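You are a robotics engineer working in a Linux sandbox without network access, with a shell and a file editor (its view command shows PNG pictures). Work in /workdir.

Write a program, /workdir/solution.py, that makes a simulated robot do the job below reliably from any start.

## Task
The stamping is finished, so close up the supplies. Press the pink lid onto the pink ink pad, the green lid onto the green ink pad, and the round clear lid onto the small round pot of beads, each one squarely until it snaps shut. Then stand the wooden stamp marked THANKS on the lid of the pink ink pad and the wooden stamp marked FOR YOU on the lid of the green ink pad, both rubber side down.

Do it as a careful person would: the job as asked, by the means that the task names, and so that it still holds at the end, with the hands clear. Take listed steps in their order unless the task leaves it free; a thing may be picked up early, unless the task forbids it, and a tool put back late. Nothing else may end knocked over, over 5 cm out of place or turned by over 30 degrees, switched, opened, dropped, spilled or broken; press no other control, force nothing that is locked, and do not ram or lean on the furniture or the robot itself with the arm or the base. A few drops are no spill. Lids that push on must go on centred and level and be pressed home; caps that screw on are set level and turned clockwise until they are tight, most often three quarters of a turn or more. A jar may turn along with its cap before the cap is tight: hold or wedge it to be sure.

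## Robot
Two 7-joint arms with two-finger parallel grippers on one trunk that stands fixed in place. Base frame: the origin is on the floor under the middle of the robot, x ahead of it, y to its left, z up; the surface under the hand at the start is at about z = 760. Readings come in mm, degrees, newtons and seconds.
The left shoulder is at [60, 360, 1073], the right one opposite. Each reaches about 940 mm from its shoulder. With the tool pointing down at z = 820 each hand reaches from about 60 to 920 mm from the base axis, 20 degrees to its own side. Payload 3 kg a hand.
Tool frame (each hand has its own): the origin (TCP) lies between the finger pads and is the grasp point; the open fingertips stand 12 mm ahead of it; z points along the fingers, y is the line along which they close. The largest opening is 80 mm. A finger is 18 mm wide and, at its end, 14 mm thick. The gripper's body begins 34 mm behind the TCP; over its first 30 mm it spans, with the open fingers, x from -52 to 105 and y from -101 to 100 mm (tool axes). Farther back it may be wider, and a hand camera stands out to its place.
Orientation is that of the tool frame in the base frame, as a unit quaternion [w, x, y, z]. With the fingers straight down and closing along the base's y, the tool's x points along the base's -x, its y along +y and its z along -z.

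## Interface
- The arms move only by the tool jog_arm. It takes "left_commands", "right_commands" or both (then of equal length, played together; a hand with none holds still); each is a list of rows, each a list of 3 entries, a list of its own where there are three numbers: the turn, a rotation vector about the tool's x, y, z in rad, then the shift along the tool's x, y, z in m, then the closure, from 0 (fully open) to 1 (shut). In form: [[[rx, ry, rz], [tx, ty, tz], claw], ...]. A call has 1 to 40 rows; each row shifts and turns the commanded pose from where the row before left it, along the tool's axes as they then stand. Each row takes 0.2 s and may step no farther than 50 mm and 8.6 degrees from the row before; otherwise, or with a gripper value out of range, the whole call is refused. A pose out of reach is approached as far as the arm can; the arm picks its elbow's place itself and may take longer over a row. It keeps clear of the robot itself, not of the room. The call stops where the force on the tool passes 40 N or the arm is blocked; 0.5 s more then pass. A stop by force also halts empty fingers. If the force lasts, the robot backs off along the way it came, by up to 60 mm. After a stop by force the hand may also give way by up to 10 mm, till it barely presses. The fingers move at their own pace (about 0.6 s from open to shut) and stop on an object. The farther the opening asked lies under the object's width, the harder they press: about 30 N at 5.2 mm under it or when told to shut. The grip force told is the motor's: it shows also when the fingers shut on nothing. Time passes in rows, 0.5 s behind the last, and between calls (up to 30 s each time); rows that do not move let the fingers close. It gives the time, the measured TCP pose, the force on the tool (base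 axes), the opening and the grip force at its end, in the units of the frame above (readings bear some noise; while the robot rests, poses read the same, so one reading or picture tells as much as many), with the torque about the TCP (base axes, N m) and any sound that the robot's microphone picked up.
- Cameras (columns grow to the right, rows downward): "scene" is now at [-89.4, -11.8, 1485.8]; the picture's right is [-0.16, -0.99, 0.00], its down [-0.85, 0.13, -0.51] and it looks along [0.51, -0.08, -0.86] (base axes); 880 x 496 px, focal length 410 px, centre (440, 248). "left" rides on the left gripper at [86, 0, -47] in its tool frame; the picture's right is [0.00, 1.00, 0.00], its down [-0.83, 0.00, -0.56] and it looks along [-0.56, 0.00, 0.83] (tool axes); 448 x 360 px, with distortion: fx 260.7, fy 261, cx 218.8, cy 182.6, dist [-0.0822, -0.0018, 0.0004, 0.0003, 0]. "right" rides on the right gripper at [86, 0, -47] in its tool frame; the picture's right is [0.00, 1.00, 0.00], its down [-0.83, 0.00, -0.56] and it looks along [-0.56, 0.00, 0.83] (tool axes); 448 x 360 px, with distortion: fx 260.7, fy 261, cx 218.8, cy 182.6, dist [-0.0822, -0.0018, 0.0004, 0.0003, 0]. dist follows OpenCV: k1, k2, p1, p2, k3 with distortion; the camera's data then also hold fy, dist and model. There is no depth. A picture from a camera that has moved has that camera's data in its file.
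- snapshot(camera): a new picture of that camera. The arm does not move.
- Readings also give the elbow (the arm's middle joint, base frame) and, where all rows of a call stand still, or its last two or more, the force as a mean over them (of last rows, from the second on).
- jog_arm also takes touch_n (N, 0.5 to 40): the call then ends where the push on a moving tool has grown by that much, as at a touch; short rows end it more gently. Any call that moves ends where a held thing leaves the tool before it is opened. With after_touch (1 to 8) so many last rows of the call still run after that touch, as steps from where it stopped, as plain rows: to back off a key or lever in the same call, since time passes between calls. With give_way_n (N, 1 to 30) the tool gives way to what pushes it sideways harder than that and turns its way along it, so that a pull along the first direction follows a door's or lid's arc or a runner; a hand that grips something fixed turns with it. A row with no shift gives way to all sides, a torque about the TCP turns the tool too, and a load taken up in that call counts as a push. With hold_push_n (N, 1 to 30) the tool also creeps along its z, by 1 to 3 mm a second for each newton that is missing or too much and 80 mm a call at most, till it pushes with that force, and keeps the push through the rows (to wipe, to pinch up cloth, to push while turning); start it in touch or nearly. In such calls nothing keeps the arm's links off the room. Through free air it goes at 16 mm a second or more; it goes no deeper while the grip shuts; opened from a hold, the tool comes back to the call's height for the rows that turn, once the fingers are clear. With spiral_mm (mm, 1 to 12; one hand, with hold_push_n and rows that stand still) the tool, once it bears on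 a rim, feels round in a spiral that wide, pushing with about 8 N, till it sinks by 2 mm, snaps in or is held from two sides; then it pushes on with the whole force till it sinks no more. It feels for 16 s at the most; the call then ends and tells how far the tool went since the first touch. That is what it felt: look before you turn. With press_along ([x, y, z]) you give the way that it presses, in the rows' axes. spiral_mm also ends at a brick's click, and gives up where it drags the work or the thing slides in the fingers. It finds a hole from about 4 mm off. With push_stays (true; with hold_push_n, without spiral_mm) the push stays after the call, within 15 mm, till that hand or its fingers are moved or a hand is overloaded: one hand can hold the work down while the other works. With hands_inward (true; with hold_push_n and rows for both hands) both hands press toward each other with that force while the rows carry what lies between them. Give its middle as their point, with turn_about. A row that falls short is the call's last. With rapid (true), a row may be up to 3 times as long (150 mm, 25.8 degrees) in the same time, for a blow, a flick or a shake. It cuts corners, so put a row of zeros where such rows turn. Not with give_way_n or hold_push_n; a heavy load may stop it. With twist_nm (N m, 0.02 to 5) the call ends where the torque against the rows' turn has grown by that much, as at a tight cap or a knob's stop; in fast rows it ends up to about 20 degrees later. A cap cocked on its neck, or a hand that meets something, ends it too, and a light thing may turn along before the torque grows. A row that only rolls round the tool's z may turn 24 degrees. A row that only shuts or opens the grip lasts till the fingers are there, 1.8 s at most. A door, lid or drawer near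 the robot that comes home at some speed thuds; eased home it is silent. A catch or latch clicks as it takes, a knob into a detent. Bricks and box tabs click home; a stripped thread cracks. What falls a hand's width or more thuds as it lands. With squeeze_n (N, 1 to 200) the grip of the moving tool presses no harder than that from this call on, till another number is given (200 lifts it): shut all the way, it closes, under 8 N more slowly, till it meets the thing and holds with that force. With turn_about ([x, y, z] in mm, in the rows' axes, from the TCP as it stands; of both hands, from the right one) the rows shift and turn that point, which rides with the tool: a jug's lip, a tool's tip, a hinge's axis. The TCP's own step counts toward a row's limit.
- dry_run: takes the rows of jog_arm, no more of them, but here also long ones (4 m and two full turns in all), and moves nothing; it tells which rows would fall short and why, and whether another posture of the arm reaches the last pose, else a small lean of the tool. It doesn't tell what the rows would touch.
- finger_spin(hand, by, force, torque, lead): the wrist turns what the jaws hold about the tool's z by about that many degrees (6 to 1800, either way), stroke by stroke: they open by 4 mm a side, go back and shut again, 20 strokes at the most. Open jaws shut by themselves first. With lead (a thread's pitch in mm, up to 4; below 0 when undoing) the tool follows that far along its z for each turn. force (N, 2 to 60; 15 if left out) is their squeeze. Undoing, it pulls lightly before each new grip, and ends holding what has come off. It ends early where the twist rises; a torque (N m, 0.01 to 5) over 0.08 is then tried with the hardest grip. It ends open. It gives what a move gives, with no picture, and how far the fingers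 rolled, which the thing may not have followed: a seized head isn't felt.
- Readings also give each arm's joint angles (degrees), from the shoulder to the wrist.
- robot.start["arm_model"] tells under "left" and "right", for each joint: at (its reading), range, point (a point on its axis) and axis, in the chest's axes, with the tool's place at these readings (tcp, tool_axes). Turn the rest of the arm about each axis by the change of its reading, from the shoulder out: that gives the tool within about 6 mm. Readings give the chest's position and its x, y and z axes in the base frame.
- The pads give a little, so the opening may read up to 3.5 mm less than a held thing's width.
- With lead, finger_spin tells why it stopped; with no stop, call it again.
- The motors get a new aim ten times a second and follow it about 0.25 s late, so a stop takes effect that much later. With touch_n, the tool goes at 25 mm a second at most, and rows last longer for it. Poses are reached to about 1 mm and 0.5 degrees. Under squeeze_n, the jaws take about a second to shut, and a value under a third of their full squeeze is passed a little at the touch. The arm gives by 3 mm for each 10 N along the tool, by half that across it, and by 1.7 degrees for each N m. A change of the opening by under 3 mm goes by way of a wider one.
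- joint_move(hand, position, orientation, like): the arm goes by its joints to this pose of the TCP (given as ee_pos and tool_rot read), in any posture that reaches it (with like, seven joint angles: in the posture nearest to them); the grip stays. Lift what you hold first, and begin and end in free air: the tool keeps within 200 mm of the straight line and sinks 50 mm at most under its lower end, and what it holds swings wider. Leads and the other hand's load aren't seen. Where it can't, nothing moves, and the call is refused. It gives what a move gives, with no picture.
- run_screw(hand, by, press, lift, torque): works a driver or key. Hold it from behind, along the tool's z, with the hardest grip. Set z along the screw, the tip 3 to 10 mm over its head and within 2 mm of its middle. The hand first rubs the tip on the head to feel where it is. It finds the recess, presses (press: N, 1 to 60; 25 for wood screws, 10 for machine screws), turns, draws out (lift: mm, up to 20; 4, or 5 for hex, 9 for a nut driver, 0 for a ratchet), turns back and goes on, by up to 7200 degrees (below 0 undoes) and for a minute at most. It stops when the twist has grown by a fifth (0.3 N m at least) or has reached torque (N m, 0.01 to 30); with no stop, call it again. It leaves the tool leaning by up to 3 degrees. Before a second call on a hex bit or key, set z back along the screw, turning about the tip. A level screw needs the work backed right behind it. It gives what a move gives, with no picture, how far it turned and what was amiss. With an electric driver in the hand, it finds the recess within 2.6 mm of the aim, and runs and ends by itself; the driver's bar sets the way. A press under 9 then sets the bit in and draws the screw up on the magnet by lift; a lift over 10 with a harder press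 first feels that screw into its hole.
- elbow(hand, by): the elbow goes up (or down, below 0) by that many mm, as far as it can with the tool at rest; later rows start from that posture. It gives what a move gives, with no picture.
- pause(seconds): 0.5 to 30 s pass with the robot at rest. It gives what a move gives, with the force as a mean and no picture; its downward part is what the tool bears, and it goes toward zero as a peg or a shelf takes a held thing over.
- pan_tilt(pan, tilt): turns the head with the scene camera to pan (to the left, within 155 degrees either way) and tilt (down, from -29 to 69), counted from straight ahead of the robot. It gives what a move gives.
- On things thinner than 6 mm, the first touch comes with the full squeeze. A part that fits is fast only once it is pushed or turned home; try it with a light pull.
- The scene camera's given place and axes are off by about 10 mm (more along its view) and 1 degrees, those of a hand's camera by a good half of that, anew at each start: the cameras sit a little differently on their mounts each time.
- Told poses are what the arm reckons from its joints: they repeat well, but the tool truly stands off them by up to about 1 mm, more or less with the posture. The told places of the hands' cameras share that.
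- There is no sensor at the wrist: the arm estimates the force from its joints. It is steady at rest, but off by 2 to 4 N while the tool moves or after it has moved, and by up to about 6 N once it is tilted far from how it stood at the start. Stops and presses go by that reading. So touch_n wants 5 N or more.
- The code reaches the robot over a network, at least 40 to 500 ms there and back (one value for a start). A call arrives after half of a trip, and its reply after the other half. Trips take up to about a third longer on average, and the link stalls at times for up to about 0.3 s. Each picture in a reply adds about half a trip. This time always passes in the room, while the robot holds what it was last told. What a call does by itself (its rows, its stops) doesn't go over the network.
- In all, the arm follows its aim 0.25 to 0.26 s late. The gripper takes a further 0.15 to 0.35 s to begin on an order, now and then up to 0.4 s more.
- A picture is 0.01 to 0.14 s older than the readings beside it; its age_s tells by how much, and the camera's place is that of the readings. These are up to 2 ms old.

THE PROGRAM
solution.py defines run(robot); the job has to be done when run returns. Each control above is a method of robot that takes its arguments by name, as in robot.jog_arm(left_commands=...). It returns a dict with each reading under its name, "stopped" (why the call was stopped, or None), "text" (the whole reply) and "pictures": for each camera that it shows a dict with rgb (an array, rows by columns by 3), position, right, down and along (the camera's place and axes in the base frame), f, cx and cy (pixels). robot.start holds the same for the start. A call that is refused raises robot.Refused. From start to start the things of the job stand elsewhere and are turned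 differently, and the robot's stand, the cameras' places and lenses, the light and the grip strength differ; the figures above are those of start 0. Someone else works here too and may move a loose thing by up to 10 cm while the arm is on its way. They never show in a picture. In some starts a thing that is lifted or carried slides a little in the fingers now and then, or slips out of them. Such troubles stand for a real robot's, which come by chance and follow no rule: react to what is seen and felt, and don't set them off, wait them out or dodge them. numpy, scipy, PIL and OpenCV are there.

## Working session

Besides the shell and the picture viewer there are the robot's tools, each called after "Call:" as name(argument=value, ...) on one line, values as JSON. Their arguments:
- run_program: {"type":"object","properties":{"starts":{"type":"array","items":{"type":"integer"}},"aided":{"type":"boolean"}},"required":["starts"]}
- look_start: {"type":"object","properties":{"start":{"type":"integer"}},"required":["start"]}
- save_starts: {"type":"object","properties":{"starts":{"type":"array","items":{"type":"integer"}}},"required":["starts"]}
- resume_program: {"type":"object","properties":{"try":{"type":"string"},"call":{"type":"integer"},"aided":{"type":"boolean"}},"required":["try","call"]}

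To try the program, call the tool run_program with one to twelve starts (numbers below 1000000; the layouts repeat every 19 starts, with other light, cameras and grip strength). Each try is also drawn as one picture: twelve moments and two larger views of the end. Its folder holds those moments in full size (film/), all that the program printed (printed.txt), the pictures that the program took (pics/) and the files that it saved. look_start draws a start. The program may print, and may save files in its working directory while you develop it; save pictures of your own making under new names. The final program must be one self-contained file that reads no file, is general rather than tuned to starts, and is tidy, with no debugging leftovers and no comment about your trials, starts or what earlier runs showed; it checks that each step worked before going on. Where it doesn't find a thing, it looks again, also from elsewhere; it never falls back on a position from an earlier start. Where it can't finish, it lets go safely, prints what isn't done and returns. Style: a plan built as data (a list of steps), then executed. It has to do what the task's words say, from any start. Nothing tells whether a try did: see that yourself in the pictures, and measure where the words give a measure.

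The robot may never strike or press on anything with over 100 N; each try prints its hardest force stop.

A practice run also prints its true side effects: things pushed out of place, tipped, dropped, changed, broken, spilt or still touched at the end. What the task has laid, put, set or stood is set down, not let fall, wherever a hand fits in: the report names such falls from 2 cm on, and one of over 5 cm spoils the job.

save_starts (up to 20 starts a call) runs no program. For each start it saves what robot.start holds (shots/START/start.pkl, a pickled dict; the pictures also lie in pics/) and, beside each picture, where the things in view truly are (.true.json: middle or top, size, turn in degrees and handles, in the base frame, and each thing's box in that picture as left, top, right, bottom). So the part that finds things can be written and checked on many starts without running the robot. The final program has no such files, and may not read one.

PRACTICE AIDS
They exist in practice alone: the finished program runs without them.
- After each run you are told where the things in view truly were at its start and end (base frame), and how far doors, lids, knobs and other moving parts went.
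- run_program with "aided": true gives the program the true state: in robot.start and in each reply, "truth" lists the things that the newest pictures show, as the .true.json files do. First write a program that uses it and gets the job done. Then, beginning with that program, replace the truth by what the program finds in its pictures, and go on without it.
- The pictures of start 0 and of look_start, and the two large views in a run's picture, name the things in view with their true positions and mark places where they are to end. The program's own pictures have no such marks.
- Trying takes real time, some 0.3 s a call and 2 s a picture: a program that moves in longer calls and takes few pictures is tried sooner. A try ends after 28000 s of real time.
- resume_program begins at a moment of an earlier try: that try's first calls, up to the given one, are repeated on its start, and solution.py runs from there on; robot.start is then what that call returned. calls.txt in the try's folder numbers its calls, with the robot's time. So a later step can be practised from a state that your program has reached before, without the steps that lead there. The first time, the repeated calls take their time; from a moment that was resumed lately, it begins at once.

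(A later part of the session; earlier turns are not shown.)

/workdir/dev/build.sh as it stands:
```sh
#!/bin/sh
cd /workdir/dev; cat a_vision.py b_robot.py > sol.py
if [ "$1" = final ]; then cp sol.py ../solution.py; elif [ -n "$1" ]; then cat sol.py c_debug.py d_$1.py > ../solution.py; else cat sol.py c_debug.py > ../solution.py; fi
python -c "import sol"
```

```bash
cd /workdir/runs; ls 016_start100 016_start100/film; ls 016_start100/pics | tail -20; head -c 1500 016_start100/calls.txt; echo; for s in 100 101 102 103 104 105 106 107 108 109; do echo -n "$s snaps: "; grep -c -i "snap\b" 016_start$s/calls.txt; done
```

```text
016_start100:
calls.txt
film
film.png
pics
printed.txt
solution.py

016_start100/film:
00_0s.png
01_27s.png
02_51s.png
03_73s.png
04_101s.png
05_129s.png
06_167s.png
07_211s.png
08_263s.png
09_311s.png
10_385s.png
11_465s.png
230_right.json
230_right.png
237_right.json
237_right.png
239_right.json
239_right.png
243_left.json
243_left.png
246_right.json
246_right.png
250_left.json
250_left.png
252_left.json
252_left.png
254_left.json
254_left.png
258_right.json
258_right.png
260_right.json
260_right.png
1 3.9 s jog_arm
2 6.0 s jog_arm
3 6.3 s snapshot
4 14.4 s jog_arm
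5 14.7 s snapshot
6 20.4 s jog_arm
7 20.7 s snapshot
8 23.6 s jog_arm
9 23.9 s snapshot
10 26.7 s jog_arm
11 28.0 s jog_arm
12 28.2 s snapshot
13 30.0 s jog_arm
14 32.5 s jog_arm
15 32.7 s snapshot
16 35.7 s jog_arm
17 35.9 s snapshot
18 40.8 s jog_arm
19 45.8 s jog_arm
20 46.0 s snapshot
21 51.4 s jog_arm
22 51.7 s snapshot
23 54.5 s jog_arm
24 54.8 s snapshot
25 57.6 s jog_arm
26 58.9 s jog_arm
27 59.1 s snapshot
28 60.7 s jog_arm
29 63.2 s jog_arm
30 63.4 s snapshot
31 66.3 s jog_arm
32 66.6 s snapshot
33 73.1 s jog_arm
34 73.3 s snapshot
35 78.8 s jog_arm
36 79.0 s snapshot
37 88.9 s jog_arm
38 91.0 s joint_move
39 93.8 s jog_arm
40 94.0 s snapshot
41 101.1 s jog_arm
42 101.3 s snapshot
43 108.9 s jog_arm
44 109.2 s snapshot
45 111.9 s jog_arm
46 112.2 s snapshot
47 114.9 s jog_arm
48 116.3 s jog_arm
49 116.5 s snapshot
50 118.2 s jog_arm
51 119.5 s jog_arm
52 120.9 s jog_arm
53 122.2 s jog_arm
54 123.6 s jog_arm
55 125.7 s jog_arm
56 128.8 s jog_arm
57 130.2 s jog_arm
58 132.2 s jog_arm
59 132.5 s snapshot
60 134.3 s jog_arm
61 136.6 s jog_arm
62 136.9 s snapshot
63 138.6 s jog_arm
64 139.9 s jog_arm
65 141.3 s jog_arm
66 142.7 s jog_arm
67 146.2 s jog_arm
68 147.7 s jog_arm
69 149.3 s jog_arm
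70 151.1 s jog_arm
71 151.3 s snapshot
72 156.4 s jog_arm
73 161.3 s jog_arm
74 161.6 s snapshot
75 164.1 s jog_arm
76 164.3 s snapshot
77 167.0 s jog_arm
78 168.3 s jog_arm
79 168.5 s snapshot
80 170.2 s jog_arm
81 
100 snaps: 0
101 snaps: 0
102 snaps: 0
103 snaps: 0
104 snaps: 0
105 snaps: 0
106 snaps: 0
107 snaps: 0
108 snaps: 0
109 snaps: 0
```

View /workdir/runs/016_start100/film.png

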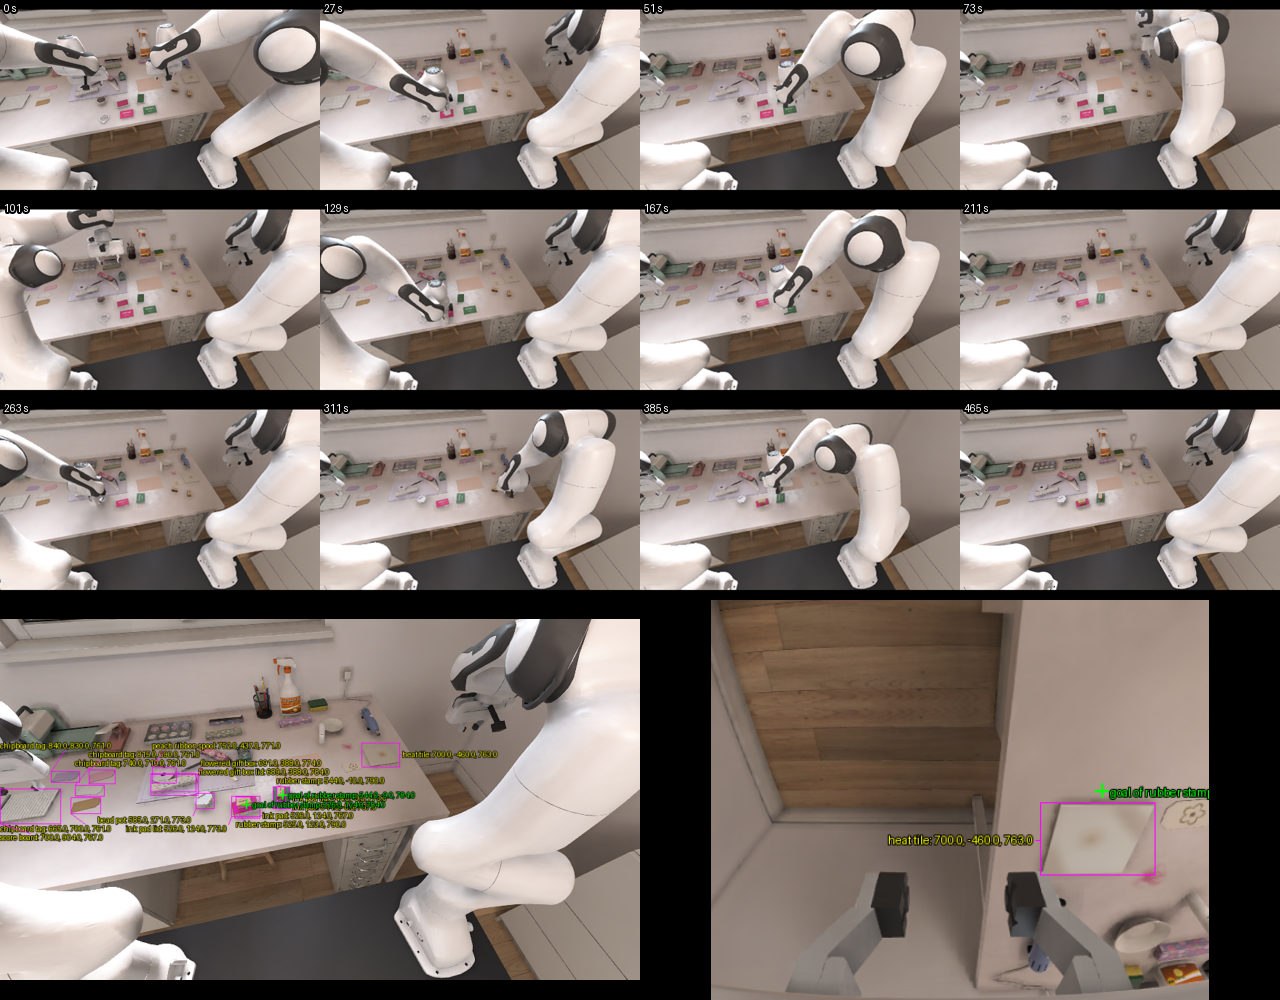

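```bash
cd /workdir/runs; cat > /tmp/ends.py <<'E'
import sys,glob,cv2,numpy as np
rows=[]
for d in sys.argv[1:]:
    ps=sorted(p for p in glob.glob(d+'/pics/*.png') if 'scene' not in p)
    last=ps[-7:]
    ims=[cv2.imread(p)[20:240,104:344] for p in last[:3]]
    im=np.hstack(ims); cv2.putText(im,d.split('start')[1],(4,18),0,0.6,(0,0,255),2)
    rows.append(im)
if len(rows)%2: rows.append(rows[0]*0)
cv2.imwrite('/tmp/ends.png',np.vstack([np.hstack(rows[i:i+2]) for i in range(0,len(rows),2)]))
E
python /tmp/ends.py 016_start10?
```

```text
(no output)
```

View /tmp/ends.png

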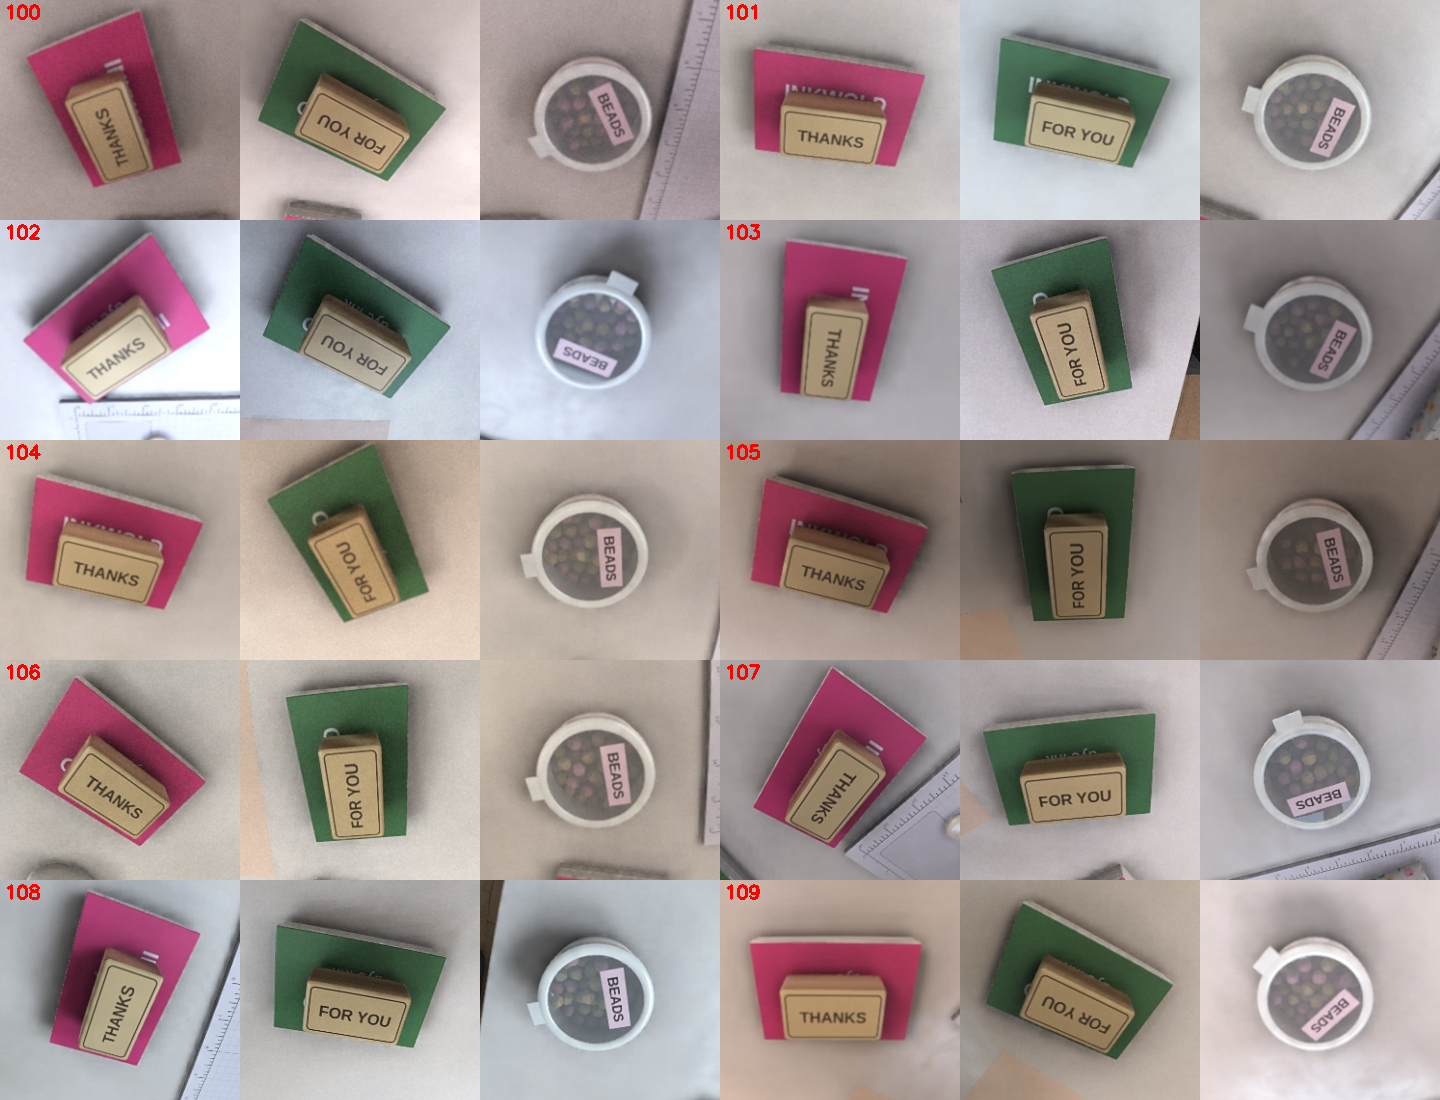

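```bash
cd /workdir/runs; sed -n 105,150p 016_start100/calls.txt | tr '\n' ';'; echo; ls 016_start100/pics | grep png | tr '\n' ' '; echo; for d in 013_*; do echo == $d; grep -A9 "confirm clear lid" $d/log.txt | grep -v "^   #.* [78] " | cut -c1-170; grep -A3 "confirm bead pot" $d/log.txt | tail -1 | cut -c1-120; done
```

```text
105 218.3 s jog_arm;106 218.6 s snapshot;107 222.2 s jog_arm;108 223.6 s jog_arm;109 223.8 s snapshot;110 225.5 s jog_arm;111 227.0 s jog_arm;112 228.4 s jog_arm;113 229.8 s jog_arm;114 231.1 s jog_arm;115 233.2 s jog_arm;116 236.4 s jog_arm;117 237.7 s jog_arm;118 239.8 s jog_arm;119 240.0 s snapshot;120 241.8 s jog_arm;121 244.6 s jog_arm;122 244.8 s snapshot;123 246.8 s jog_arm;124 248.1 s jog_arm;125 249.5 s jog_arm;126 250.8 s jog_arm;127 253.8 s jog_arm;128 255.1 s jog_arm;129 256.8 s jog_arm;130 257.1 s snapshot;131 259.0 s jog_arm;132 260.3 s jog_arm;133 261.6 s jog_arm;134 263.0 s jog_arm;135 266.5 s jog_arm;136 268.1 s jog_arm;137 269.6 s jog_arm;138 271.4 s jog_arm;139 271.6 s snapshot;140 275.9 s jog_arm;141 279.0 s jog_arm;142 279.3 s snapshot;143 284.0 s jog_arm;144 288.6 s jog_arm;145 288.8 s snapshot;146 293.8 s jog_arm;147 296.7 s jog_arm;148 298.0 s jog_arm;149 298.3 s snapshot;150 300.0 s jog_arm;
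000_left.png 000_right.png 000_scene.png 004_left.png 007_left.png 010_left.png 012_left.png 016_left.png 020_left.png 022_left.png 026_right.png 030_right.png 032_right.png 036_right.png 040_right.png 042_right.png 045_right.png 048_right.png 053_left.png 057_left.png 060_left.png 062_left.png 066_left.png 078_left.png 082_left.png 092_left.png 096_right.png 098_right.png 102_right.png 113_right.png 117_right.png 127_right.png 131_left.png 133_left.png 137_left.png 148_left.png 151_left.png 160_left.png 170_left.png 174_right.png 177_left.png 182_right.png 195_right.png 206_left.png 209_left.png 212_right.png 214_right.png 217_right.png 230_right.png 237_right.png 239_right.png 243_left.png 246_right.png 250_left.png 252_left.png 254_left.png 258_right.png 260_right.png 
== 013_start13
 v31 confirm clear lid [530.1 199.3 760. ] y-90.0 t0.0 TRUE [527.0, 200.0, 763.0] -90.0 t0
   home [ 530.1  199.3  803.3 -130.    -0.     0. ] err [ 0.2 -0.4  0.5 -0.4  0.  -0. ] j [-11.  24.  26. 136. -27.  24. -93.]
 picked [ 530.5  199.3  773.3 -130.5    0.     0. ] 61.2 held [  0.3   0.  -13.3]
 v32 inhand [  2.3   1.1 -14.9] y41.6 t1.7
 v33 inhand [  2.2   1.1 -14.9] y41.7 t1.7
 v33 confirm bead pot [514. 402. 760.] y-0.1 t0.0 TRUE [514.0, 403.0, 773.0] -84.0 t0
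   home [ 514.2  402.2  804.3 -130.1    0.     0. ] err [-0.2  0.1 -0.2 -0.4  0.   0. ] j [ -33.   19.   24.  144.  -23.   20. -119.]
   #127 l [515.1, 402.4, 794.1] F [0.6, -1.4, 2.1] w 61.2 22 touch snap
 v34 #131 H154 clelid 0.93 514 403 22.1 t0
== 013_start14
 v31 confirm clear lid [480.7 249.6 760. ] y-90.0 t0.0 TRUE [477.0, 250.0, 763.0] -90.0 t0
   home [ 480.7  249.6  803.3 -130.    -0.     0. ] err [ 0.3 -0.2  0.3  0.1  0.3 -0.1] j [ -11.   17.   22.  148.  -21.   18. -100.]
 picked [ 480.9  249.9  773.4 -129.9    0.3   -0.1] 61.2 held [  0.5   0.  -13.4]
 v32 inhand [  2.2   0.9 -14.4] y41.4 t2.2
 v33 inhand [  2.    0.9 -14.3] y41.3 t1.9
 v33 confirm bead pot [550.4 432.4 760. ] y0.1 t0.0 TRUE [550.0, 433.0, 773.0] 36.0 t0
   home [ 550.4  432.9  804.4 -100.     0.     0. ] err [-0.5  0.  -0.1 -0.3  0.3 -0. ] j [-24.  22.  13. 137. -14.  22. -98.]
   #126 l [550.6, 432.8, 794.3] F [-1.4, -0.4, 1.8] w 61.2 22 touch snap
 v34 #130 H155 clelid 0.97 551 433 22.8 t0
== 013_start15
 v31 confirm clear lid [480.5 249.9 760. ] y-89.9 t0.0 TRUE [477.0, 250.0, 763.0] -90.0 t0
   home [ 480.5  249.9  803.3 -129.9   -0.     0. ] err [ 0.4 -0.5 -0.3 -0.   0.  -0. ] j [   3.   16.   10.  149.   -9.   16. -108.]
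 picked [ 480.5  249.7  773.3 -129.9    0.     0. ] 61.3 held [ -0.1   0.  -13.3]
 v32 inhand [  1.6   0.9 -14.8] y41.4 t1.8
 v33 inhand [  1.6   0.9 -14.8] y41.4 t1.8
 v33 confirm bead pot [575.3 488.9 760. ] y0.3 t0.0 TRUE [575.0, 489.0, 773.0] 96.0 t0
   home [ 575.3  488.8  804.3 -129.7    0.     0. ] err [0.  0.4 0.  0.1 0.  0. ] j [ -21.   25.    6.  130.   -6.   25. -139.]
   #128 l [576.6, 488.8, 794.1] F [1.4, 1.5, 2.3] w 61.3 22 touch snap
 v34 #132 H154 clelid 0.96 576 489 22.6 t0
== 013_start16
 v31 confirm clear lid [480.7 150.2 760. ] y-89.9 t0.0 TRUE [477.0, 150.0, 763.0] -90.0 t0
   home [ 480.7  150.2  803.3 -129.9   -0.     0. ] err [ 0.4 -0.1  0.5 -0.2  0.1  0. ] j [  3.  20.  20. 142. -20.  20. -89.]
 picked [ 480.7  149.9  773.6 -130.1    0.1    0. ] 61.3 held [ -0.2   0.  -13.6]
 v32 inhand [  1.3   0.7 -14.7] y41.7 t1.9
 v33 inhand [  1.    0.6 -14.5] y41.5 t1.5
 v33 confirm bead pot [485.1 329.1 760. ] y0.1 t0.0 TRUE [485.0, 329.0, 773.0] -160.0 t0
   home [ 485.1  328.9  804.6 -100.     0.     0. ] err [-0.1  0.  -0.8 -0.3  0.2 -0. ] j [-11.  15.  13. 150. -12.  16. -87.]
   #132 l [485.7, 329.0, 794.5] F [-0.5, 0.7, 1.6] w 61.1 22 touch snap
 v34 #136 H155 clelid 0.95 485 330 22.6 t0
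== 013_start17
 v31 confirm clear lid [430.3 249.9 760. ] y-89.8 t0.0 TRUE [427.0, 250.0, 763.0] -90.0 t0
   home [ 430.3  249.9  803.3 -129.8   -0.     0. ] err [ 0.7 -0.8 -0.2 -0.2 -0.2  0.1] j [-13.  12.  25. 157. -22.  13. -98.]
 picked [ 430.5  249.4  773.6 -129.9   -0.2    0.1] 61.5 held [ -0.3   0.  -13.6]
 v32 inhand [  1.1   0.5 -14.3] y41.4 t1.8
 v33 inhand [  1.1   0.5 -14.3] y41.5 t1.8
 v33 confirm bead pot [463.1 340.9 760. ] y0.0 t0.0 TRUE [463.0, 341.0, 773.0] 35.0 t0
   home [ 462.9  340.7  804.6 -130.     0.     0. ] err [-0.2 -0.  -0.5  0.  -0.2  0.1] j [ -24.   13.   23.  154.  -20.   15. -113.]
   #127 l [463.3, 340.8, 794.4] F [0.2, 0.3, 3.2] w 61.5 22 touch snap
 v34 #131 H154 clelid 0.90 463 342 23.0 t0
== 013_start18
 v31 confirm clear lid [430.8 249.8 760. ] y-89.9 t0.0 TRUE [427.0, 250.0, 763.0] -90.0 t0
   home [ 430.8  249.8  803.3 -129.9   -0.     0. ] err [ 0.4 -0.4  0.2 -0.3 -0.1 -0. ] j [  -8.   11.   20.  157.  -17.   13. -101.]
 picked [ 431.3  249.3  773.6 -130.2   -0.1   -0. ] 61.4 held [ -0.1   0.  -13.6]
 v32 inhand [  1.6   0.7 -14.5] y41.7 t1.9
 v33 inhand [  1.6   0.7 -14.5] y41.7 t1.8
 v33 confirm bead pot [490.5 346.7 760. ] y0.0 t0.0 TRUE [490.0, 347.0, 773.0] -54.0 t0
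   home [ 490.5  346.6  804.6 -100.1    0.     0. ] err [-0.5 -0.1 -0.1 -0.1 -0.2  0.1] j [-14.  15.  14. 150. -12.  16. -90.]
   #127 l [491.2, 346.3, 794.3] F [-1.1, -0.4, 3.0] w 61.4 22 touch snap
 v34 #131 H154 clelid 0.95 490 347 22.4 t0
== 013_start3
 v31 confirm clear lid [480.  250.1 760. ] y-90.0 t0.0 TRUE [477.0, 250.0, 763.0] -90.0 t0
   home [ 480.   250.1  803.3 -130.    -0.     0. ] err [ 0.3  0.4 -0.3 -0.1  0.  -0.1] j [-15.  17.  25. 148. -24.  18. -98.]
 picked [ 480.1  250.4  773.2 -130.1    0.    -0.1] 61.2 held [  0.3   0.  -13.2]
 v32 inhand [  1.8   0.5 -13.9] y41.2 t2.1
 v33 inhand [  1.9   0.5 -14.1] y41.3 t2.2
 v33 confirm bead pot [556.6 416.  760. ] y-0.0 t0.0 TRUE [557.0, 416.0, 773.0] -35.0 t0
   home [ 556.8  416.3  804.2 -130.     0.     0. ] err [ 0.3  0.1 -0.5 -0.1  0.  -0.1] j [ -31.   24.   22.  136.  -22.   24. -121.]
   #128 l [557.5, 416.5, 793.8] F [-1.1, -1.6, 4.0] w 61.2 22 touch snap
 v34 #132 H155 clelid 0.96 556 417 22.6 t0
== 013_start6
 v31 confirm clear lid [430. 200. 760.] y-89.9 t0.0 TRUE [427.0, 200.0, 763.0] -90.0 t0
   home [ 430.   200.   803.3 -129.9   -0.     0. ] err [-0.6 -0.1 -0.3 -0.1 -0.   0.1] j [  7.  12.  14. 155. -12.  13. -98.]
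 picked [ 430.   199.5  773.3 -129.9   -0.1    0.2] 61.4 held [ -0.4   0.  -13.3]
 v32 inhand [  1.5   0.8 -15.3] y41.4 t1.8
 v33 inhand [  1.2   0.7 -15.1] y41.2 t1.5
 v33 confirm bead pot [527.1 418.6 760. ] y-0.6 t0.0 TRUE [527.0, 419.0, 773.0] -139.0 t0
   home [ 527.   418.2  804.3 -100.     0.     0. ] err [ 0.3  0.6  0.6 -0.1 -0.2  0.4] j [ -13.   18.    5.  142.   -4.   19. -104.]
   #131 l [527.6, 418.5, 794.4] F [0.0, 0.4, 0.4] w 61.4 22 touch snap
 v34 #135 H154 clelid 0.91 526 419 22.3 t0
== 013_start7
 v31 confirm clear lid [480.2 200.2 760. ] y-89.7 t0.0 TRUE [477.0, 200.0, 763.0] -90.0 t0
   home [ 480.2  200.2  803.3 -129.7   -0.     0. ] err [ 0.2 -0.3 -0.5  0.2 -0.  -0.3] j [ -8.  19.  25. 145. -24.  20. -91.]
 picked [ 479.9  200.   773.5 -129.6    0.    -0.1] 61.6 held [ -0.3   0.  -13.5]
 v32 inhand [  1.3   0.7 -14.5] y41.0 t1.9
 v33 inhand [  1.3   0.6 -17. ] y39.9 t1.6
 v33 confirm bead pot [550.7 354.9 760. ] y0.3 t0.0 TRUE [551.0, 355.0, 773.0] -66.0 t0
   home [550.6 354.5 807.  -99.7   0.    0. ] err [-0.4  0.3  0.1  0.2 -0.  -0.3] j [-19.  21.  17. 138. -16.  23. -87.]
   #127 l [551.4, 354.9, 793.7] F [-0.8, -0.8, 0.9] w 61.4 22 touch snap
 v34 #131 H156 clelid 0.94 551 355 22.3 t0
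== 013_start8
 v47 confirm clear lid [430.3 250.4 760. ] y-90.0 t0.0 TRUE [427.0, 250.0, 763.0] -90.0 t0
   home [ 430.3  250.4  803.3 -130.    -0.     0. ] err [ 0.5 -0.4  0.1 -0.3 -0.4  0.1] j [-16.  12.  27. 157. -23.  13. -98.]
 picked [ 430.2  250.8  773.1 -129.9   -0.4    0.1] 61.3 held [  0.2   0.  -13.1]
 v48 inhand [  1.8   0.8 -14.6] y41.3 t1.4
 v49 inhand [  1.9   0.9 -14.7] y41.3 t1.5
 v49 confirm bead pot [560.1 455.1 760. ] y-1.3 t0.0 TRUE [560.0, 455.0, 773.0] -36.0 t0
   home [ 560.2  455.3  804.1 -130.     0.     0. ] err [-0.8 -0.4 -0.   0.1 -0.3  0.1] j [ -35.   24.   22.  134.  -21.   25. -126.]
   #209 l [561.0, 455.4, 793.8] F [0.6, -0.5, 1.9] w 61.3 22 touch snap
 v50 #213 H154 clelid 0.94 561 455 21.8 t0
```

```bash
cd /workdir/dev && cp ../solution.py final_v1.py && ./build.sh
```

```text
(no output)
```

Call:
run_program(starts=[100,103,106], aided=true)

```text
start 100: the program ran to its end; ended at 742 s after 341 calls; force stops 0; side effects: none; picture: runs/017_start100/film.png
truly, at the start (base frame, mm): ink pad middle [526.0, 124.0, 767.0], turned -82.0 degrees; ink pad middle [545.0, -10.0, 767.0], turned 171.0 degrees; bead pot middle [580.0, 273.0, 773.0], turned 15.0 degrees; rubber stamp middle [515.0, -381.0, 773.0], turned -18.0 degrees; ink pad lid middle [430.0, 100.0, 764.0], turned -90.0 degrees; rubber stamp middle [575.0, -285.0, 773.0], turned 63.0 degrees; ink pad lid middle [430.0, -60.0, 764.0], turned -90.0 degrees; bead pot lid middle [427.0, 250.0, 763.0], turned -90.0 degrees; flowered gift box lid middle [689.0, 388.0, 784.0], turned to -0.0 degrees (shut 0.0, open 135.0); bone folder middle [729.0, 194.0, 768.0], turned -148.0 degrees; flowered gift box middle [691.0, 388.0, 774.0],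 turned -79.0 degrees; ball stylus middle [759.0, 168.0, 770.0], turned -164.0 degrees; grid pad middle [770.0, 302.0, 762.0], turned -90.0 degrees; peach paper sheet middle [695.0, -100.0, 760.0], its own corners [[617.0, 2.0, 761.0], [625.0, -208.0, 760.0], [773.0, -202.0, 760.0], [765.0, 8.0, 760.0]], 100% lying open; paper piercer middle [782.0, 334.0, 770.0], turned -64.0 degrees; powdered tag middle [655.0, -325.0, 761.0], turned -85.0 degrees
truly, at the end (base frame, mm): ink pad middle [527.0, 124.0, 767.0], turned -82.0 degrees; ink pad middle [545.0, -10.0, 767.0], turned 172.0 degrees; bead pot middle [580.0, 274.0, 773.0], turned 16.0 degrees; rubber stamp middle [527.0, 124.0, 790.0], turned 97.0 degrees; ink pad lid middle [527.0, 124.0, 773.0], turned -82.0 degrees; rubber stamp middle [545.0, -10.0, 790.0], turned 172.0 degrees; ink pad lid middle [545.0, -10.0, 773.0], turned -8.0 degrees; chipboard tag middle [665.0, 700.0, 761.0], turned -82.0 degrees; chipboard tag middle [740.0, 710.0, 761.0], turned -96.0 degrees; heat tile middle [700.0, -460.0, 763.0], turned -90.0 degrees; chipboard tag middle [815.0, 690.0, 761.0], turned -78.0 degrees; score board middle [700.0, 904.0, 767.0], turned -90.0 degrees; flowered gift box lid middle [689.0, 388.0, 784.0], turned to -0.0 degrees (shut 0.0, open 135.0); peach ribbon spool middle [752.0, 437.0, 771.0], turned -90.0 degrees; flowered gift box middle [691.0, 388.0, 774.0], turned -79.0 degrees; chipboard tag middle [840.0, 830.0, 761.0], turned -94.0 degrees
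truly, parts that move: flowered gift box lid turns from 0 (shut) to 135 (open) degrees: -0 at the start, -0 to -0 on the way, -0 at the end; top small drawer cabinet drawer slides from 0 (shut) to 315 (open) mm: 0 at the start, 0 to 0 on the way, 0 at the end; second small drawer cabinet drawer slides from 0 (shut) to 315 (open) mm: 0 at the start, 0 to 0 on the way, 0 at the end
FOR YOU stamp: it slipped out of the fingers
FOR YOU stamp: it slipped out of the fingers
FOR YOU stamp: it slipped out of the fingers
FOR YOU stamp: it slipped out of the fingers
All three lids are shut and both stamps stand on their pads.

start 103: the program ran to its end; ended at 423 s after 209 calls; force stops 0; side effects: none; picture: runs/017_start103/film.png
truly, at the start (base frame, mm): ink pad middle [520.0, 37.0, 767.0], turned 62.0 degrees; ink pad middle [431.0, -272.0, 767.0], turned -77.0 degrees; bead pot middle [560.0, 455.0, 773.0], turned -36.0 degrees; rubber stamp middle [536.0, -305.0, 773.0], turned -101.0 degrees; ink pad lid middle [430.0, 100.0, 764.0], turned -90.0 degrees; rubber stamp middle [540.0, -159.0, 773.0], turned -164.0 degrees; ink pad lid middle [430.0, -60.0, 764.0], turned -90.0 degrees; flowered gift box lid middle [689.0, 388.0, 784.0], turned to -0.0 degrees (shut 0.0, open 135.0); flowered gift box middle [691.0, 388.0, 774.0], turned -79.0 degrees; bone folder middle [729.0, 193.0, 768.0], turned -148.0 degrees; bead pot lid middle [427.0, 250.0, 763.0], turned -90.0 degrees; grid pad middle [770.0, 302.0, 762.0], turned -90.0 degrees; paper piercer middle [782.0, 334.0, 770.0], turned -64.0 degrees; ball stylus middle [759.0, 168.0, 770.0], turned -164.0 degrees; ribbon middle [750.0, 437.0, 771.0], its own corners [[720.0,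 452.0, 776.0], [720.0, 452.0, 767.0], [731.0, 407.0, 767.0], [730.0, 407.0, 776.0]], 13% lying open; peach ribbon spool middle [752.0, 437.0, 771.0], turned -90.0 degrees
truly, at the end (base frame, mm): ink pad middle [519.0, 37.0, 767.0], turned 62.0 degrees; ink pad middle [432.0, -273.0, 767.0], turned -77.0 degrees; bead pot middle [556.0, 454.0, 773.0], turned -37.0 degrees; rubber stamp middle [519.0, 36.0, 790.0], turned -118.0 degrees; ink pad lid middle [519.0, 37.0, 773.0], turned -118.0 degrees; rubber stamp middle [432.0, -274.0, 790.0], turned -77.0 degrees; ink pad lid middle [432.0, -273.0, 773.0], turned -77.0 degrees; chipboard tag middle [665.0, 700.0, 761.0], turned -82.0 degrees; bead pot lid middle [553.0, 453.0, 784.0], turned -62.0 degrees; chipboard tag middle [740.0, 710.0, 761.0], turned -96.0 degrees; heat tile middle [700.0, -460.0, 763.0], turned -90.0 degrees; chipboard tag middle [815.0, 690.0, 761.0], turned -78.0 degrees; score board middle [700.0, 904.0, 767.0], turned -90.0 degrees; flowered gift box lid middle [689.0, 388.0, 784.0], turned to -0.0 degrees (shut 0.0, open 135.0); peach ribbon spool middle [752.0, 437.0, 771.0], turned -90.0 degrees; flowered gift box middle [691.0, 388.0, 774.0], turned -79.0 degrees
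truly, parts that move: flowered gift box lid turns from 0 (shut) to 135 (open) degrees: -0 at the start, -0 to -0 on the way, -0 at the end; top small drawer cabinet drawer slides from 0 (shut) to 315 (open) mm: 0 at the start, 0 to 0 on the way, 0 at the end; second small drawer cabinet drawer slides from 0 (shut) to 315 (open) mm: 0 at the start, 0 to 0 on the way, 0 at the end
All three lids are shut and both stamps stand on their pads.

start 106: the program ran to its end; ended at 402 s after 206 calls; force stops 0; side effects: none; picture: runs/017_start106/film.png
truly, at the start (base frame, mm): ink pad middle [603.0, -9.0, 767.0], turned 161.0 degrees; ink pad middle [611.0, -152.0, 767.0], turned 100.0 degrees; bead pot middle [611.0, 112.0, 773.0], turned 56.0 degrees; rubber stamp middle [613.0, -363.0, 773.0], turned -130.0 degrees; ink pad lid middle [480.0, 50.0, 764.0], turned -90.0 degrees; rubber stamp middle [546.0, -433.0, 773.0], turned -157.0 degrees; ink pad lid middle [480.0, -110.0, 764.0], turned -90.0 degrees; bone folder middle [779.0, 143.0, 768.0], turned -148.0 degrees; flowered gift box lid middle [739.0, 338.0, 784.0], turned to -0.0 degrees (shut 0.0, open 135.0); bead pot lid middle [477.0, 200.0, 763.0], turned -90.0 degrees; flowered gift box middle [741.0, 338.0, 774.0], turned -79.0 degrees; ball stylus middle [809.0, 118.0, 770.0], turned -164.0 degrees; grid pad middle [820.0, 252.0, 762.0], turned -90.0 degrees; powdered tag middle [705.0, -375.0, 761.0], turned -85.0 degrees; paper piercer middle [832.0, 284.0, 770.0], turned -64.0 degrees; ribbon middle [800.0, 387.0, 771.0], its own corners [[770.0, 402.0, 776.0], [770.0, 402.0, 767.0], [781.0, 357.0, 767.0], [780.0, 357.0, 776.0]], 13% lying open
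truly, at the end (base frame, mm): ink pad middle [602.0, -8.0, 767.0], turned 160.0 degrees; ink pad middle [612.0, -152.0, 767.0], turned 100.0 degrees; bead pot middle [611.0, 111.0, 773.0], turned 56.0 degrees; rubber stamp middle [602.0, -9.0, 790.0], turned 160.0 degrees; ink pad lid middle [602.0, -8.0, 773.0], turned -20.0 degrees; rubber stamp middle [611.0, -153.0, 790.0], turned -79.0 degrees; ink pad lid middle [612.0, -152.0, 773.0], turned -79.0 degrees; chipboard tag middle [715.0, 650.0, 761.0], turned -82.0 degrees; chipboard tag middle [790.0, 660.0, 761.0], turned -96.0 degrees; heat tile middle [750.0, -510.0, 763.0], turned -90.0 degrees; score board middle [750.0, 854.0, 767.0], turned -90.0 degrees; powdered tag middle [705.0, -375.0, 761.0], turned -85.0 degrees; chipboard tag middle [865.0, 640.0, 761.0], turned -78.0 degrees; flowered gift box lid middle [739.0, 338.0, 784.0], turned to -0.0 degrees (shut 0.0, open 135.0)
truly, parts that move: flowered gift box lid turns from 0 (shut) to 135 (open) degrees: -0 at the start, -0 to -0 on the way, -0 at the end; top small drawer cabinet drawer slides from 0 (shut) to 315 (open) mm: 0 at the start, 0 to 0 on the way, 0 at the end; second small drawer cabinet drawer slides from 0 (shut) to 315 (open) mm: 0 at the start, 0 to 0 on the way, 0 at the end
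All three lids are shut and both stamps stand on their pads.
```

```bash
cd /workdir/runs; for d in 017_*; do echo == $d; grep CAL $d/log.txt; grep -A12 "confirm clear lid" $d/log.txt | cut -c1-170; done; echo; grep -A200 "STEP THANKS" 017_start100/log.txt | head -75 | cut -c1-190
```

```text
== 017_start100
CAL 5 [0.7 1.8 7.3 0.1 0.4 0.1] err 0.26
CAL 5 [ -2.2   7.1 -12.9  -0.    0.6  -0.2] err 0.14
 v31 confirm clear lid [430.3 249.7 760. ] y-90.1 t0.0 TRUE [427.0, 250.0, 763.0] -90.0 t0
   home [ 430.3  249.7  803.3 -130.1   -0.     0. ] err [ 0.3 -0.1  0.1 -0.   0.3 -0. ] j [  -6.   11.   18.  157.  -17.   13. -101.]
   #115 l [430.2, 250.3, 781.3] F [-0.4, 0.9, 2.2] w 77.3 8  
   #116 l [430.7, 250.6, 772.5] F [1.0, -0.7, 2.5] w 77.5 7 touch 
 picked [ 430.9  250.3  773.4 -130.1    0.3   -0. ] 61.4 held [  0.9   0.  -13.4]
 v32 inhand [  2.    0.6 -14.3] y41.5 t2.2
 v33 inhand [  1.8   0.5 -14.2] y41.4 t1.9
 v33 confirm bead pot [580.2 272.9 760. ] y-0.1 t0.0 TRUE [580.0, 273.0, 773.0] 15.0 t0
   home [ 580.4  273.8  804.4 -100.2    0.     0. ] err [-0.1  0.   0.1 -0.4  0.   0. ] j [ -7.  25.  15. 131. -15.  25. -81.]
   #127 l [581.4, 274.3, 794.4] F [-0.8, -0.6, 1.8] w 61.4 22 touch snap
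 v34 #131 H154 clelid 0.98 581 275 23.1 t0
STEP clear lid True t=262
 v35 #134 H156 FORamp 0.92 577 -281 -2.6 t1; THAamp 0.87 515 -381 0.4 t0
== 017_start103
CAL 5 [ -0.1  -0.1 -10.4   0.3   0.2   0.3] err 0.16
CAL 5 [-1.8 -2.1  2.5 -0.6  0.   0.2] err 0.27
 v31 confirm clear lid [430.5 249.8 760. ] y-89.9 t0.0 TRUE [427.0, 250.0, 763.0] -90.0 t0
   home [ 430.5  249.8  803.3 -129.9   -0.     0. ] err [ 0.4 -0.6 -0.3 -0.5 -0.1  0.2] j [  -8.   12.   20.  157.  -18.   12. -101.]
   #114 l [430.7, 249.7, 781.6] F [0.9, -0.4, 1.8] w 77.2 8  
   #115 l [431.1, 249.5, 772.4] F [-0.2, 0.2, 0.2] w 77.2 7 touch 
 picked [ 431.3  249.5  773.6 -130.5   -0.1    0.2] 61.3 held [  0.2   0.  -13.6]
 v32 inhand [  2.    1.1 -14.7] y41.7 t1.9
 v33 inhand [  1.6   1.  -14.4] y41.5 t1.3
 v33 confirm bead pot [560.7 454.8 760. ] y-0.5 t0.0 TRUE [560.0, 455.0, 773.0] -36.0 t0
   home [ 560.7  455.1  804.6 -100.6    0.     0. ] err [ 0.3 -0.5  0.4 -0.6 -0.3  0. ] j [ -24.   23.   11.  134.  -10.   23. -104.]
   #126 l [561.1, 455.3, 794.8] F [0.1, -0.6, -1.3] w 61.3 22 touch snap
 v34 #130 H156 clelid 0.97 556 455 22.7 t0
STEP clear lid True t=249
 v35 #133 H154 THAamp 0.84 536 -305 1.1 t0; grelid 0.84 432 -273 10.2 t0; unramp 0.66 540 -158 0.0 t0
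== 017_start106
CAL 5 [ 3.5  1.7 -1.7  0.  -0.4  0.5] err 0.11
CAL 5 [-4.3 -5.9  1.4  0.4  0.3  0.6] err 0.18
 v31 confirm clear lid [480.2 199.6 760. ] y-90.2 t0.0 TRUE [477.0, 200.0, 763.0] -90.0 t0
   home [ 480.2  199.6  803.3 -130.2   -0.     0. ] err [ 0.2  0.3 -0.5 -0.  -0.   0.1] j [ -2.  18.  19. 146. -19.  18. -96.]
   #117 l [480.4, 199.2, 781.4] F [-0.1, -1.1, 0.0] w 77.2 8  
   #118 l [480.2, 199.8, 772.2] F [1.3, 0.1, 0.4] w 77.2 7 touch 
 picked [ 480.4  199.7  773.2 -130.6   -0.     0.1] 61.2 held [  0.2   0.  -13.2]
 v32 inhand [  1.6   0.4 -14.5] y41.8 t1.8
 v33 inhand [  1.6   0.4 -14.5] y41.9 t1.9
 v33 confirm bead pot [610.9 111.9 760. ] y-4.0 t0.0 TRUE [611.0, 112.0, 773.0] 56.0 t0
   home [ 611.   112.   804.2 -130.     0.     0. ] err [-0.3 -0.6  0.5 -0.1  0.   0. ] j [  5.  35.  19. 114. -20.  34. -93.]
   #129 l [612.1, 111.3, 793.9] F [0.0, 0.0, 1.7] w 61.2 22 touch snap
 v34 #133 H154 clelid 1.00 611 112 21.8 t0
STEP clear lid True t=259
 v35 #136 H155 THAamp 0.87 613 -363 0.8 t0

STEP THANKS stamp True t=336
 v41 #166 H157 FORamp 0.85 575 -285 0.5 t0
 v42 #168 H155 grelid 0.92 545 -9 9.3 t0
ROUTE FOR YOU stamp {} (('right', 0, 0, 1), 28, 7.0, 4.1) [545.3  -9.4 795.   -9.    0.    0. ] t=350
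 v43 confirm FOR YOU stamp [ 575. -285.  760.] y62.7 t0.0 TRUE [575.0, -285.0, 773.0] 63.0 t0
   home [ 575.  -285.   808.    62.7   -0.     0. ] err [ 0.4  0.2 -0.1 -0.2  0.5 -0.1] j [ -5.  24.  12. 132. -12.  25. -45.]
   #177 r [575.6, -285.4, 786.1] F [-0.3, 0.9, 2.2] w 41.6 8  
   #178 r [575.8, -285.2, 777.5] F [-1.0, -0.3, 0.9] w 41.6 7  
 picked [ 575.8 -285.2  777.6   62.4    0.5   -0.1] 27.6 held [ -0.    0.  -17.6]
FOR YOU stamp: it slipped out of the fingers
 v44 #184 H156 FORamp 0.85 576 -287 0.3 t0
 v45 #186 H155 grelid 0.93 545 -10 9.3 t0; unramp 0.36 534 142 0.0 t0
ROUTE FOR YOU stamp {} (('right', 0, 0, 1), 28, 7.0, 4.1) [545.4  -9.6 795.   -9.    0.    0. ] t=382
 v46 confirm FOR YOU stamp [ 575.8 -287.   760. ] y62.4 t0.0 TRUE [576.0, -287.0, 773.0] 62.0 t0
   home [ 575.8 -287.   808.    62.4   -0.     0. ] err [-0.3  0.1  0.5 -0.2  0.1 -0.1] j [ -7.  24.  14. 132. -14.  25. -44.]
   #195 r [575.6, -287.2, 786.1] F [-1.0, 0.8, 1.5] w 42.0 8  
   #196 r [575.9, -287.4, 778.5] F [-2.2, -0.1, 2.6] w 42.0 7  
 picked [ 575.9 -287.5  778.5   62.3    0.2   -0.1] 27.6 held [  0.4   0.  -18.5]
FOR YOU stamp: it slipped out of the fingers
 v47 #202 H156 FORamp 0.84 575 -288 0.8 t0
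 v48 #204 H154 grelid 0.93 545 -10 9.1 t0
ROUTE FOR YOU stamp {} (('right', 0, 0, 1), 28, 7.0, 4.1) [545.2  -9.6 795.   -8.8   0.    0. ] t=414
 v49 confirm FOR YOU stamp [ 574.7 -288.   760. ] y67.0 t0.0 TRUE [574.0, -288.0, 773.0] 67.0 t0
   home [ 574.7 -288.   808.    67.    -0.     0. ] err [-0.  -0.  -0.3 -0.2  0.1  0.1] j [ -6.  24.  13. 133. -12.  25. -50.]
   #213 r [574.7, -288.6, 786.0] F [-1.2, 1.0, 1.5] w 42.0 8  
   #214 r [575.2, -288.6, 778.1] F [-0.8, 0.0, 1.8] w 42.0 7  
 picked [ 575.2 -288.6  778.3   66.8    0.1    0.1] 27.6 held [  0.4   0.  -18.3]
   #217 r [582.9, -40.8, 836.7] F [-1.7, 1.3, 2.1] w 0.0 None the held thing left the tool; the commanded pose is now the  
FOR YOU stamp: it slipped out of the fingers
 v50 #221 H154 grelid 0.93 545 -10 9.3 t0
 v51 #223 H154 on ide 0.37 598 -151 0.0 t0
 v52 #225 H369 THAamp 0.90 528 123 16.9 t0; pinlid 0.89 527 122 10.0 t0; grelid 0.88 546 -10 8.9 t0; on ide 0.76 596 -152 0.0 t0
 v53 #230 H154 THAamp 0.92 527 123 18.7 t0; pinlid 0.76 527 123 10.3 t1
 v54 #232 H155 THAamp 0.92 528 124 18.2 t0; pinlid 0.88 527 124 9.9 t0
 v55 #235 H153 on ide 0.80 597 -151 0.0 t0
 v56 #237 H154 on ide 0.60 597 -151 0.0 t0
 v60 spots True 24
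ROUTE FOR YOU stamp {'righting': True} (('right', 0, -3, 1), 50, 7.0, -0.1) [ 513.5 -170.5  786.   180.    50.     0. ] t=526
 v61 confirm FOR YOU stamp [ 596.7 -151.6  760. ] y101.2 t0.0 TRUE [597.0, -151.0, 774.0] 11.0 t90
   home [ 598.3 -159.6  815.5  101.2  -10.    -0. ] err [-0.5  0.5 -0.5 -0.   0.5 -0.4] j [-29.  40.  46. 121. -35.  33. -61.]
   #256 r [597.3, -155.7, 793.4] F [0.1, 1.4, 0.7] w 63.5 8  
   #257 r [597.0, -154.5, 785.4] F [-0.5, 0.6, 0.9] w 63.5 7  
 picked [ 596.8 -154.3  785.6  101.1   -9.6    0. ] 49.4 held [ -1.6   0.  -25.7]
   #259 r [596.8, -154.6, 825.5] F [-0.9, 1.0, 0.5] w 0.0 None the held thing left the tool; the commanded pose is now the  
FOR YOU stamp: it slipped out of the fingers
   JOINT_MOVE #263 right [-76.6, 5.8, 44.1, 124.0, -5.6, 51.6, -29.0] -> [-30.6, 5.0, -2.5, 123.4, 0.2, 52.0, -33.1] None
 v62 #265 H154 on ide 0.74 597 -150 0.0 t0
 v63 #267 H154 on ide 0.78 597 -150 0.0 t0
 v67 spots True 24
ROUTE FOR YOU stamp {'righting': True} (('right', 0, -3, 1), 50, 7.0, -0.1) [ 513.5 -170.5  786.   180.    50.     0. ] t=597
 v68 confirm FOR YOU stamp [ 596.6 -150.4  760. ] y101.0 t0.0 TRUE [597.0, -150.0, 774.0] 11.0 t90
   home [ 598.2 -158.4  815.5  101.   -10.     0. ] err [-0.2  0.2 -0.   0.2  0.4 -0.4] j [ -1.  30.  19. 123.   0.  28. -85.]
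   #286 r [597.7, -155.0, 793.9] F [-0.5, 0.5, 1.0] w 63.6 8  
   #287 r [597.5, -154.0, 786.0] F [0.6, 0.3, 0.8] w 63.6 7  
 picked [ 597.5 -154.   786.   101.2   -9.6   -0.4] 49.4 held [ -0.6   0.  -26.3]
   #291 r [513.7, -170.6, 794.5] F [-1.3, 0.9, -0.7] w 49.4 7  
   #292 r [513.7, -170.3, 787.0] F [-0.6, 1.3, 0.6] w 49.4 6 touch 
 v69 #296 H155 FORamp 0.84 514 -171 0.5 t0
 v70 #298 H155 grelid 0.93 546 -10 9.3 t0; unramp 0.71 522 151 0.0 t0
ROUTE FOR YOU stamp {} (('right', 0, 0, 1), 28, 7.0, 4.1) [545.6  -9.9 795.  171.1   0.    0. ] t=639
 v71 confirm FOR YOU stamp [ 513.9 -170.6  760. ] y89.4 t0.0 TRUE [514.0, -170.0, 773.0] 90.0 t0
   home [ 513.9 -170.6  808.    89.4   -0.     0. ] err [ 0.   0.5  0.3  0.2 -0.  -0.3] j [ 18.  20.   4. 138.  -4.  21. -64.]
   #307 r [513.7, -169.8, 785.8] F [-1.2, 0.8, 3.2] w 42.4 8  
   #308 r [513.9, -170.0, 778.1] F [-1.4, -0.1, 2.6] w 42.4 7  
 picked [ 514.  -169.9  778.1   89.6   -0.    -0.3] 27.6 held [ -0.7   0.  -18.1]
 v72 confirm green lid [545.2  -9.4 769. ] y171.2 t0.0 TRUE [545.0, -9.0, 773.0] -9.0 t0
   #315 r [545.0, -9.8, 801.9] F [-1.8, 1.2, 2.0] w 27.6 7  
   #316 r [544.9, -9.3, 795.4] F [-0.4, 0.7, 2.1] w 27.6 6 touch 
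 v73 #320 H155 grelid 0.85 545 -10 9.6 t1; FORamp 0.84 545 -10 17.9 t0
 v74 #322 H155 grelid 0.84 546 -10 9.5 t1; FORamp 0.84 545 -10 17.8 t0
STEP FOR YOU stamp True t=681
 v75 #325 H154 THAamp 0.91 528 123 18.2 t0; pinlid 0.85 527 123 9.8 t0; on ide 0.80 545 -12 17.0 t0
STEP pink lid True t=692
 v76 #328 H155 grelid 0.85 545 -10 9.3 t1; FORamp 0.83 545 -10 17.9 t0
STEP green lid True t=704
```

```bash
cd /workdir/runs/016_start100/pics; python - <<'E'
import cv2,numpy as np
ims=[cv2.imread(f'{n}_left.png') for n in (133,137,148,151,160,170)]
cv2.imwrite('/tmp/m.png',np.vstack([np.hstack(ims[:3]),np.hstack(ims[3:])]))
E
```

```text
(no output)
```

View /tmp/m.png

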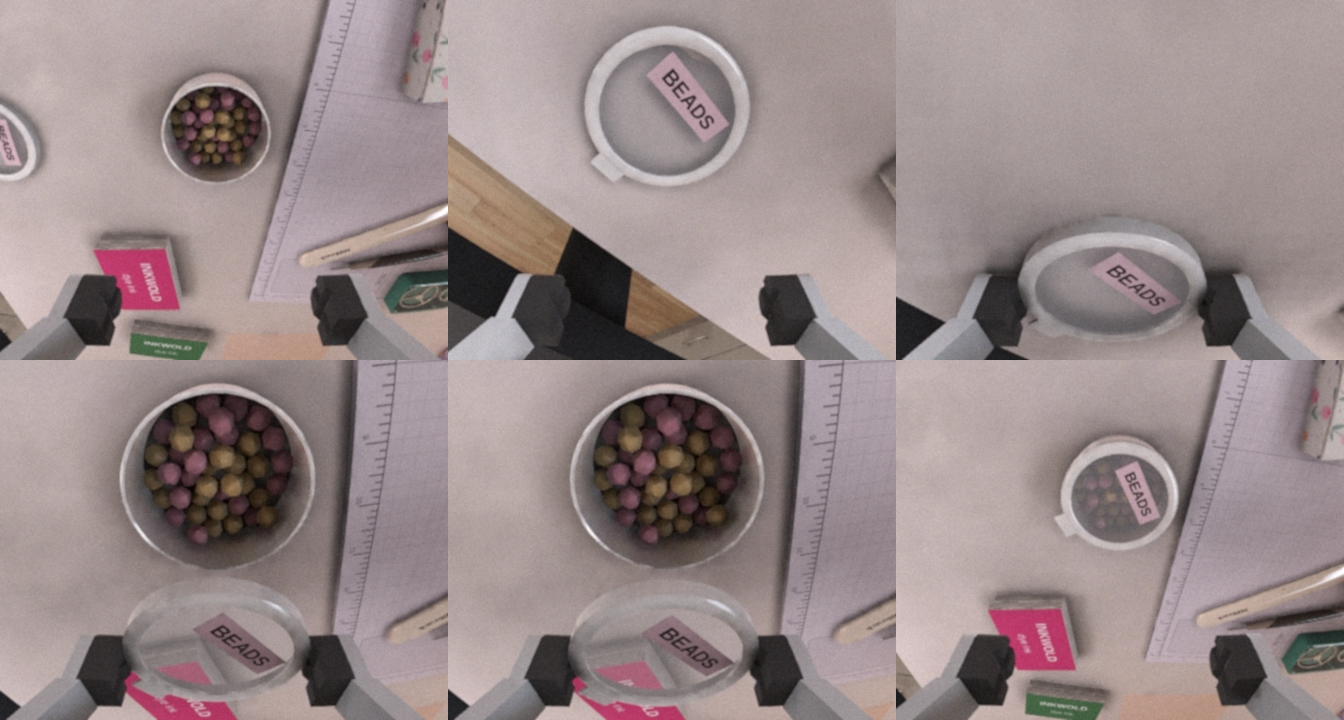

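```bash
cd /workdir/dev && ./build.sh final && cmp final_v1.py ../solution.py && md5sum ../solution.py
```

```text
0f5a73e93fc6e3e505fd0eec06863bed  ../solution.py
```

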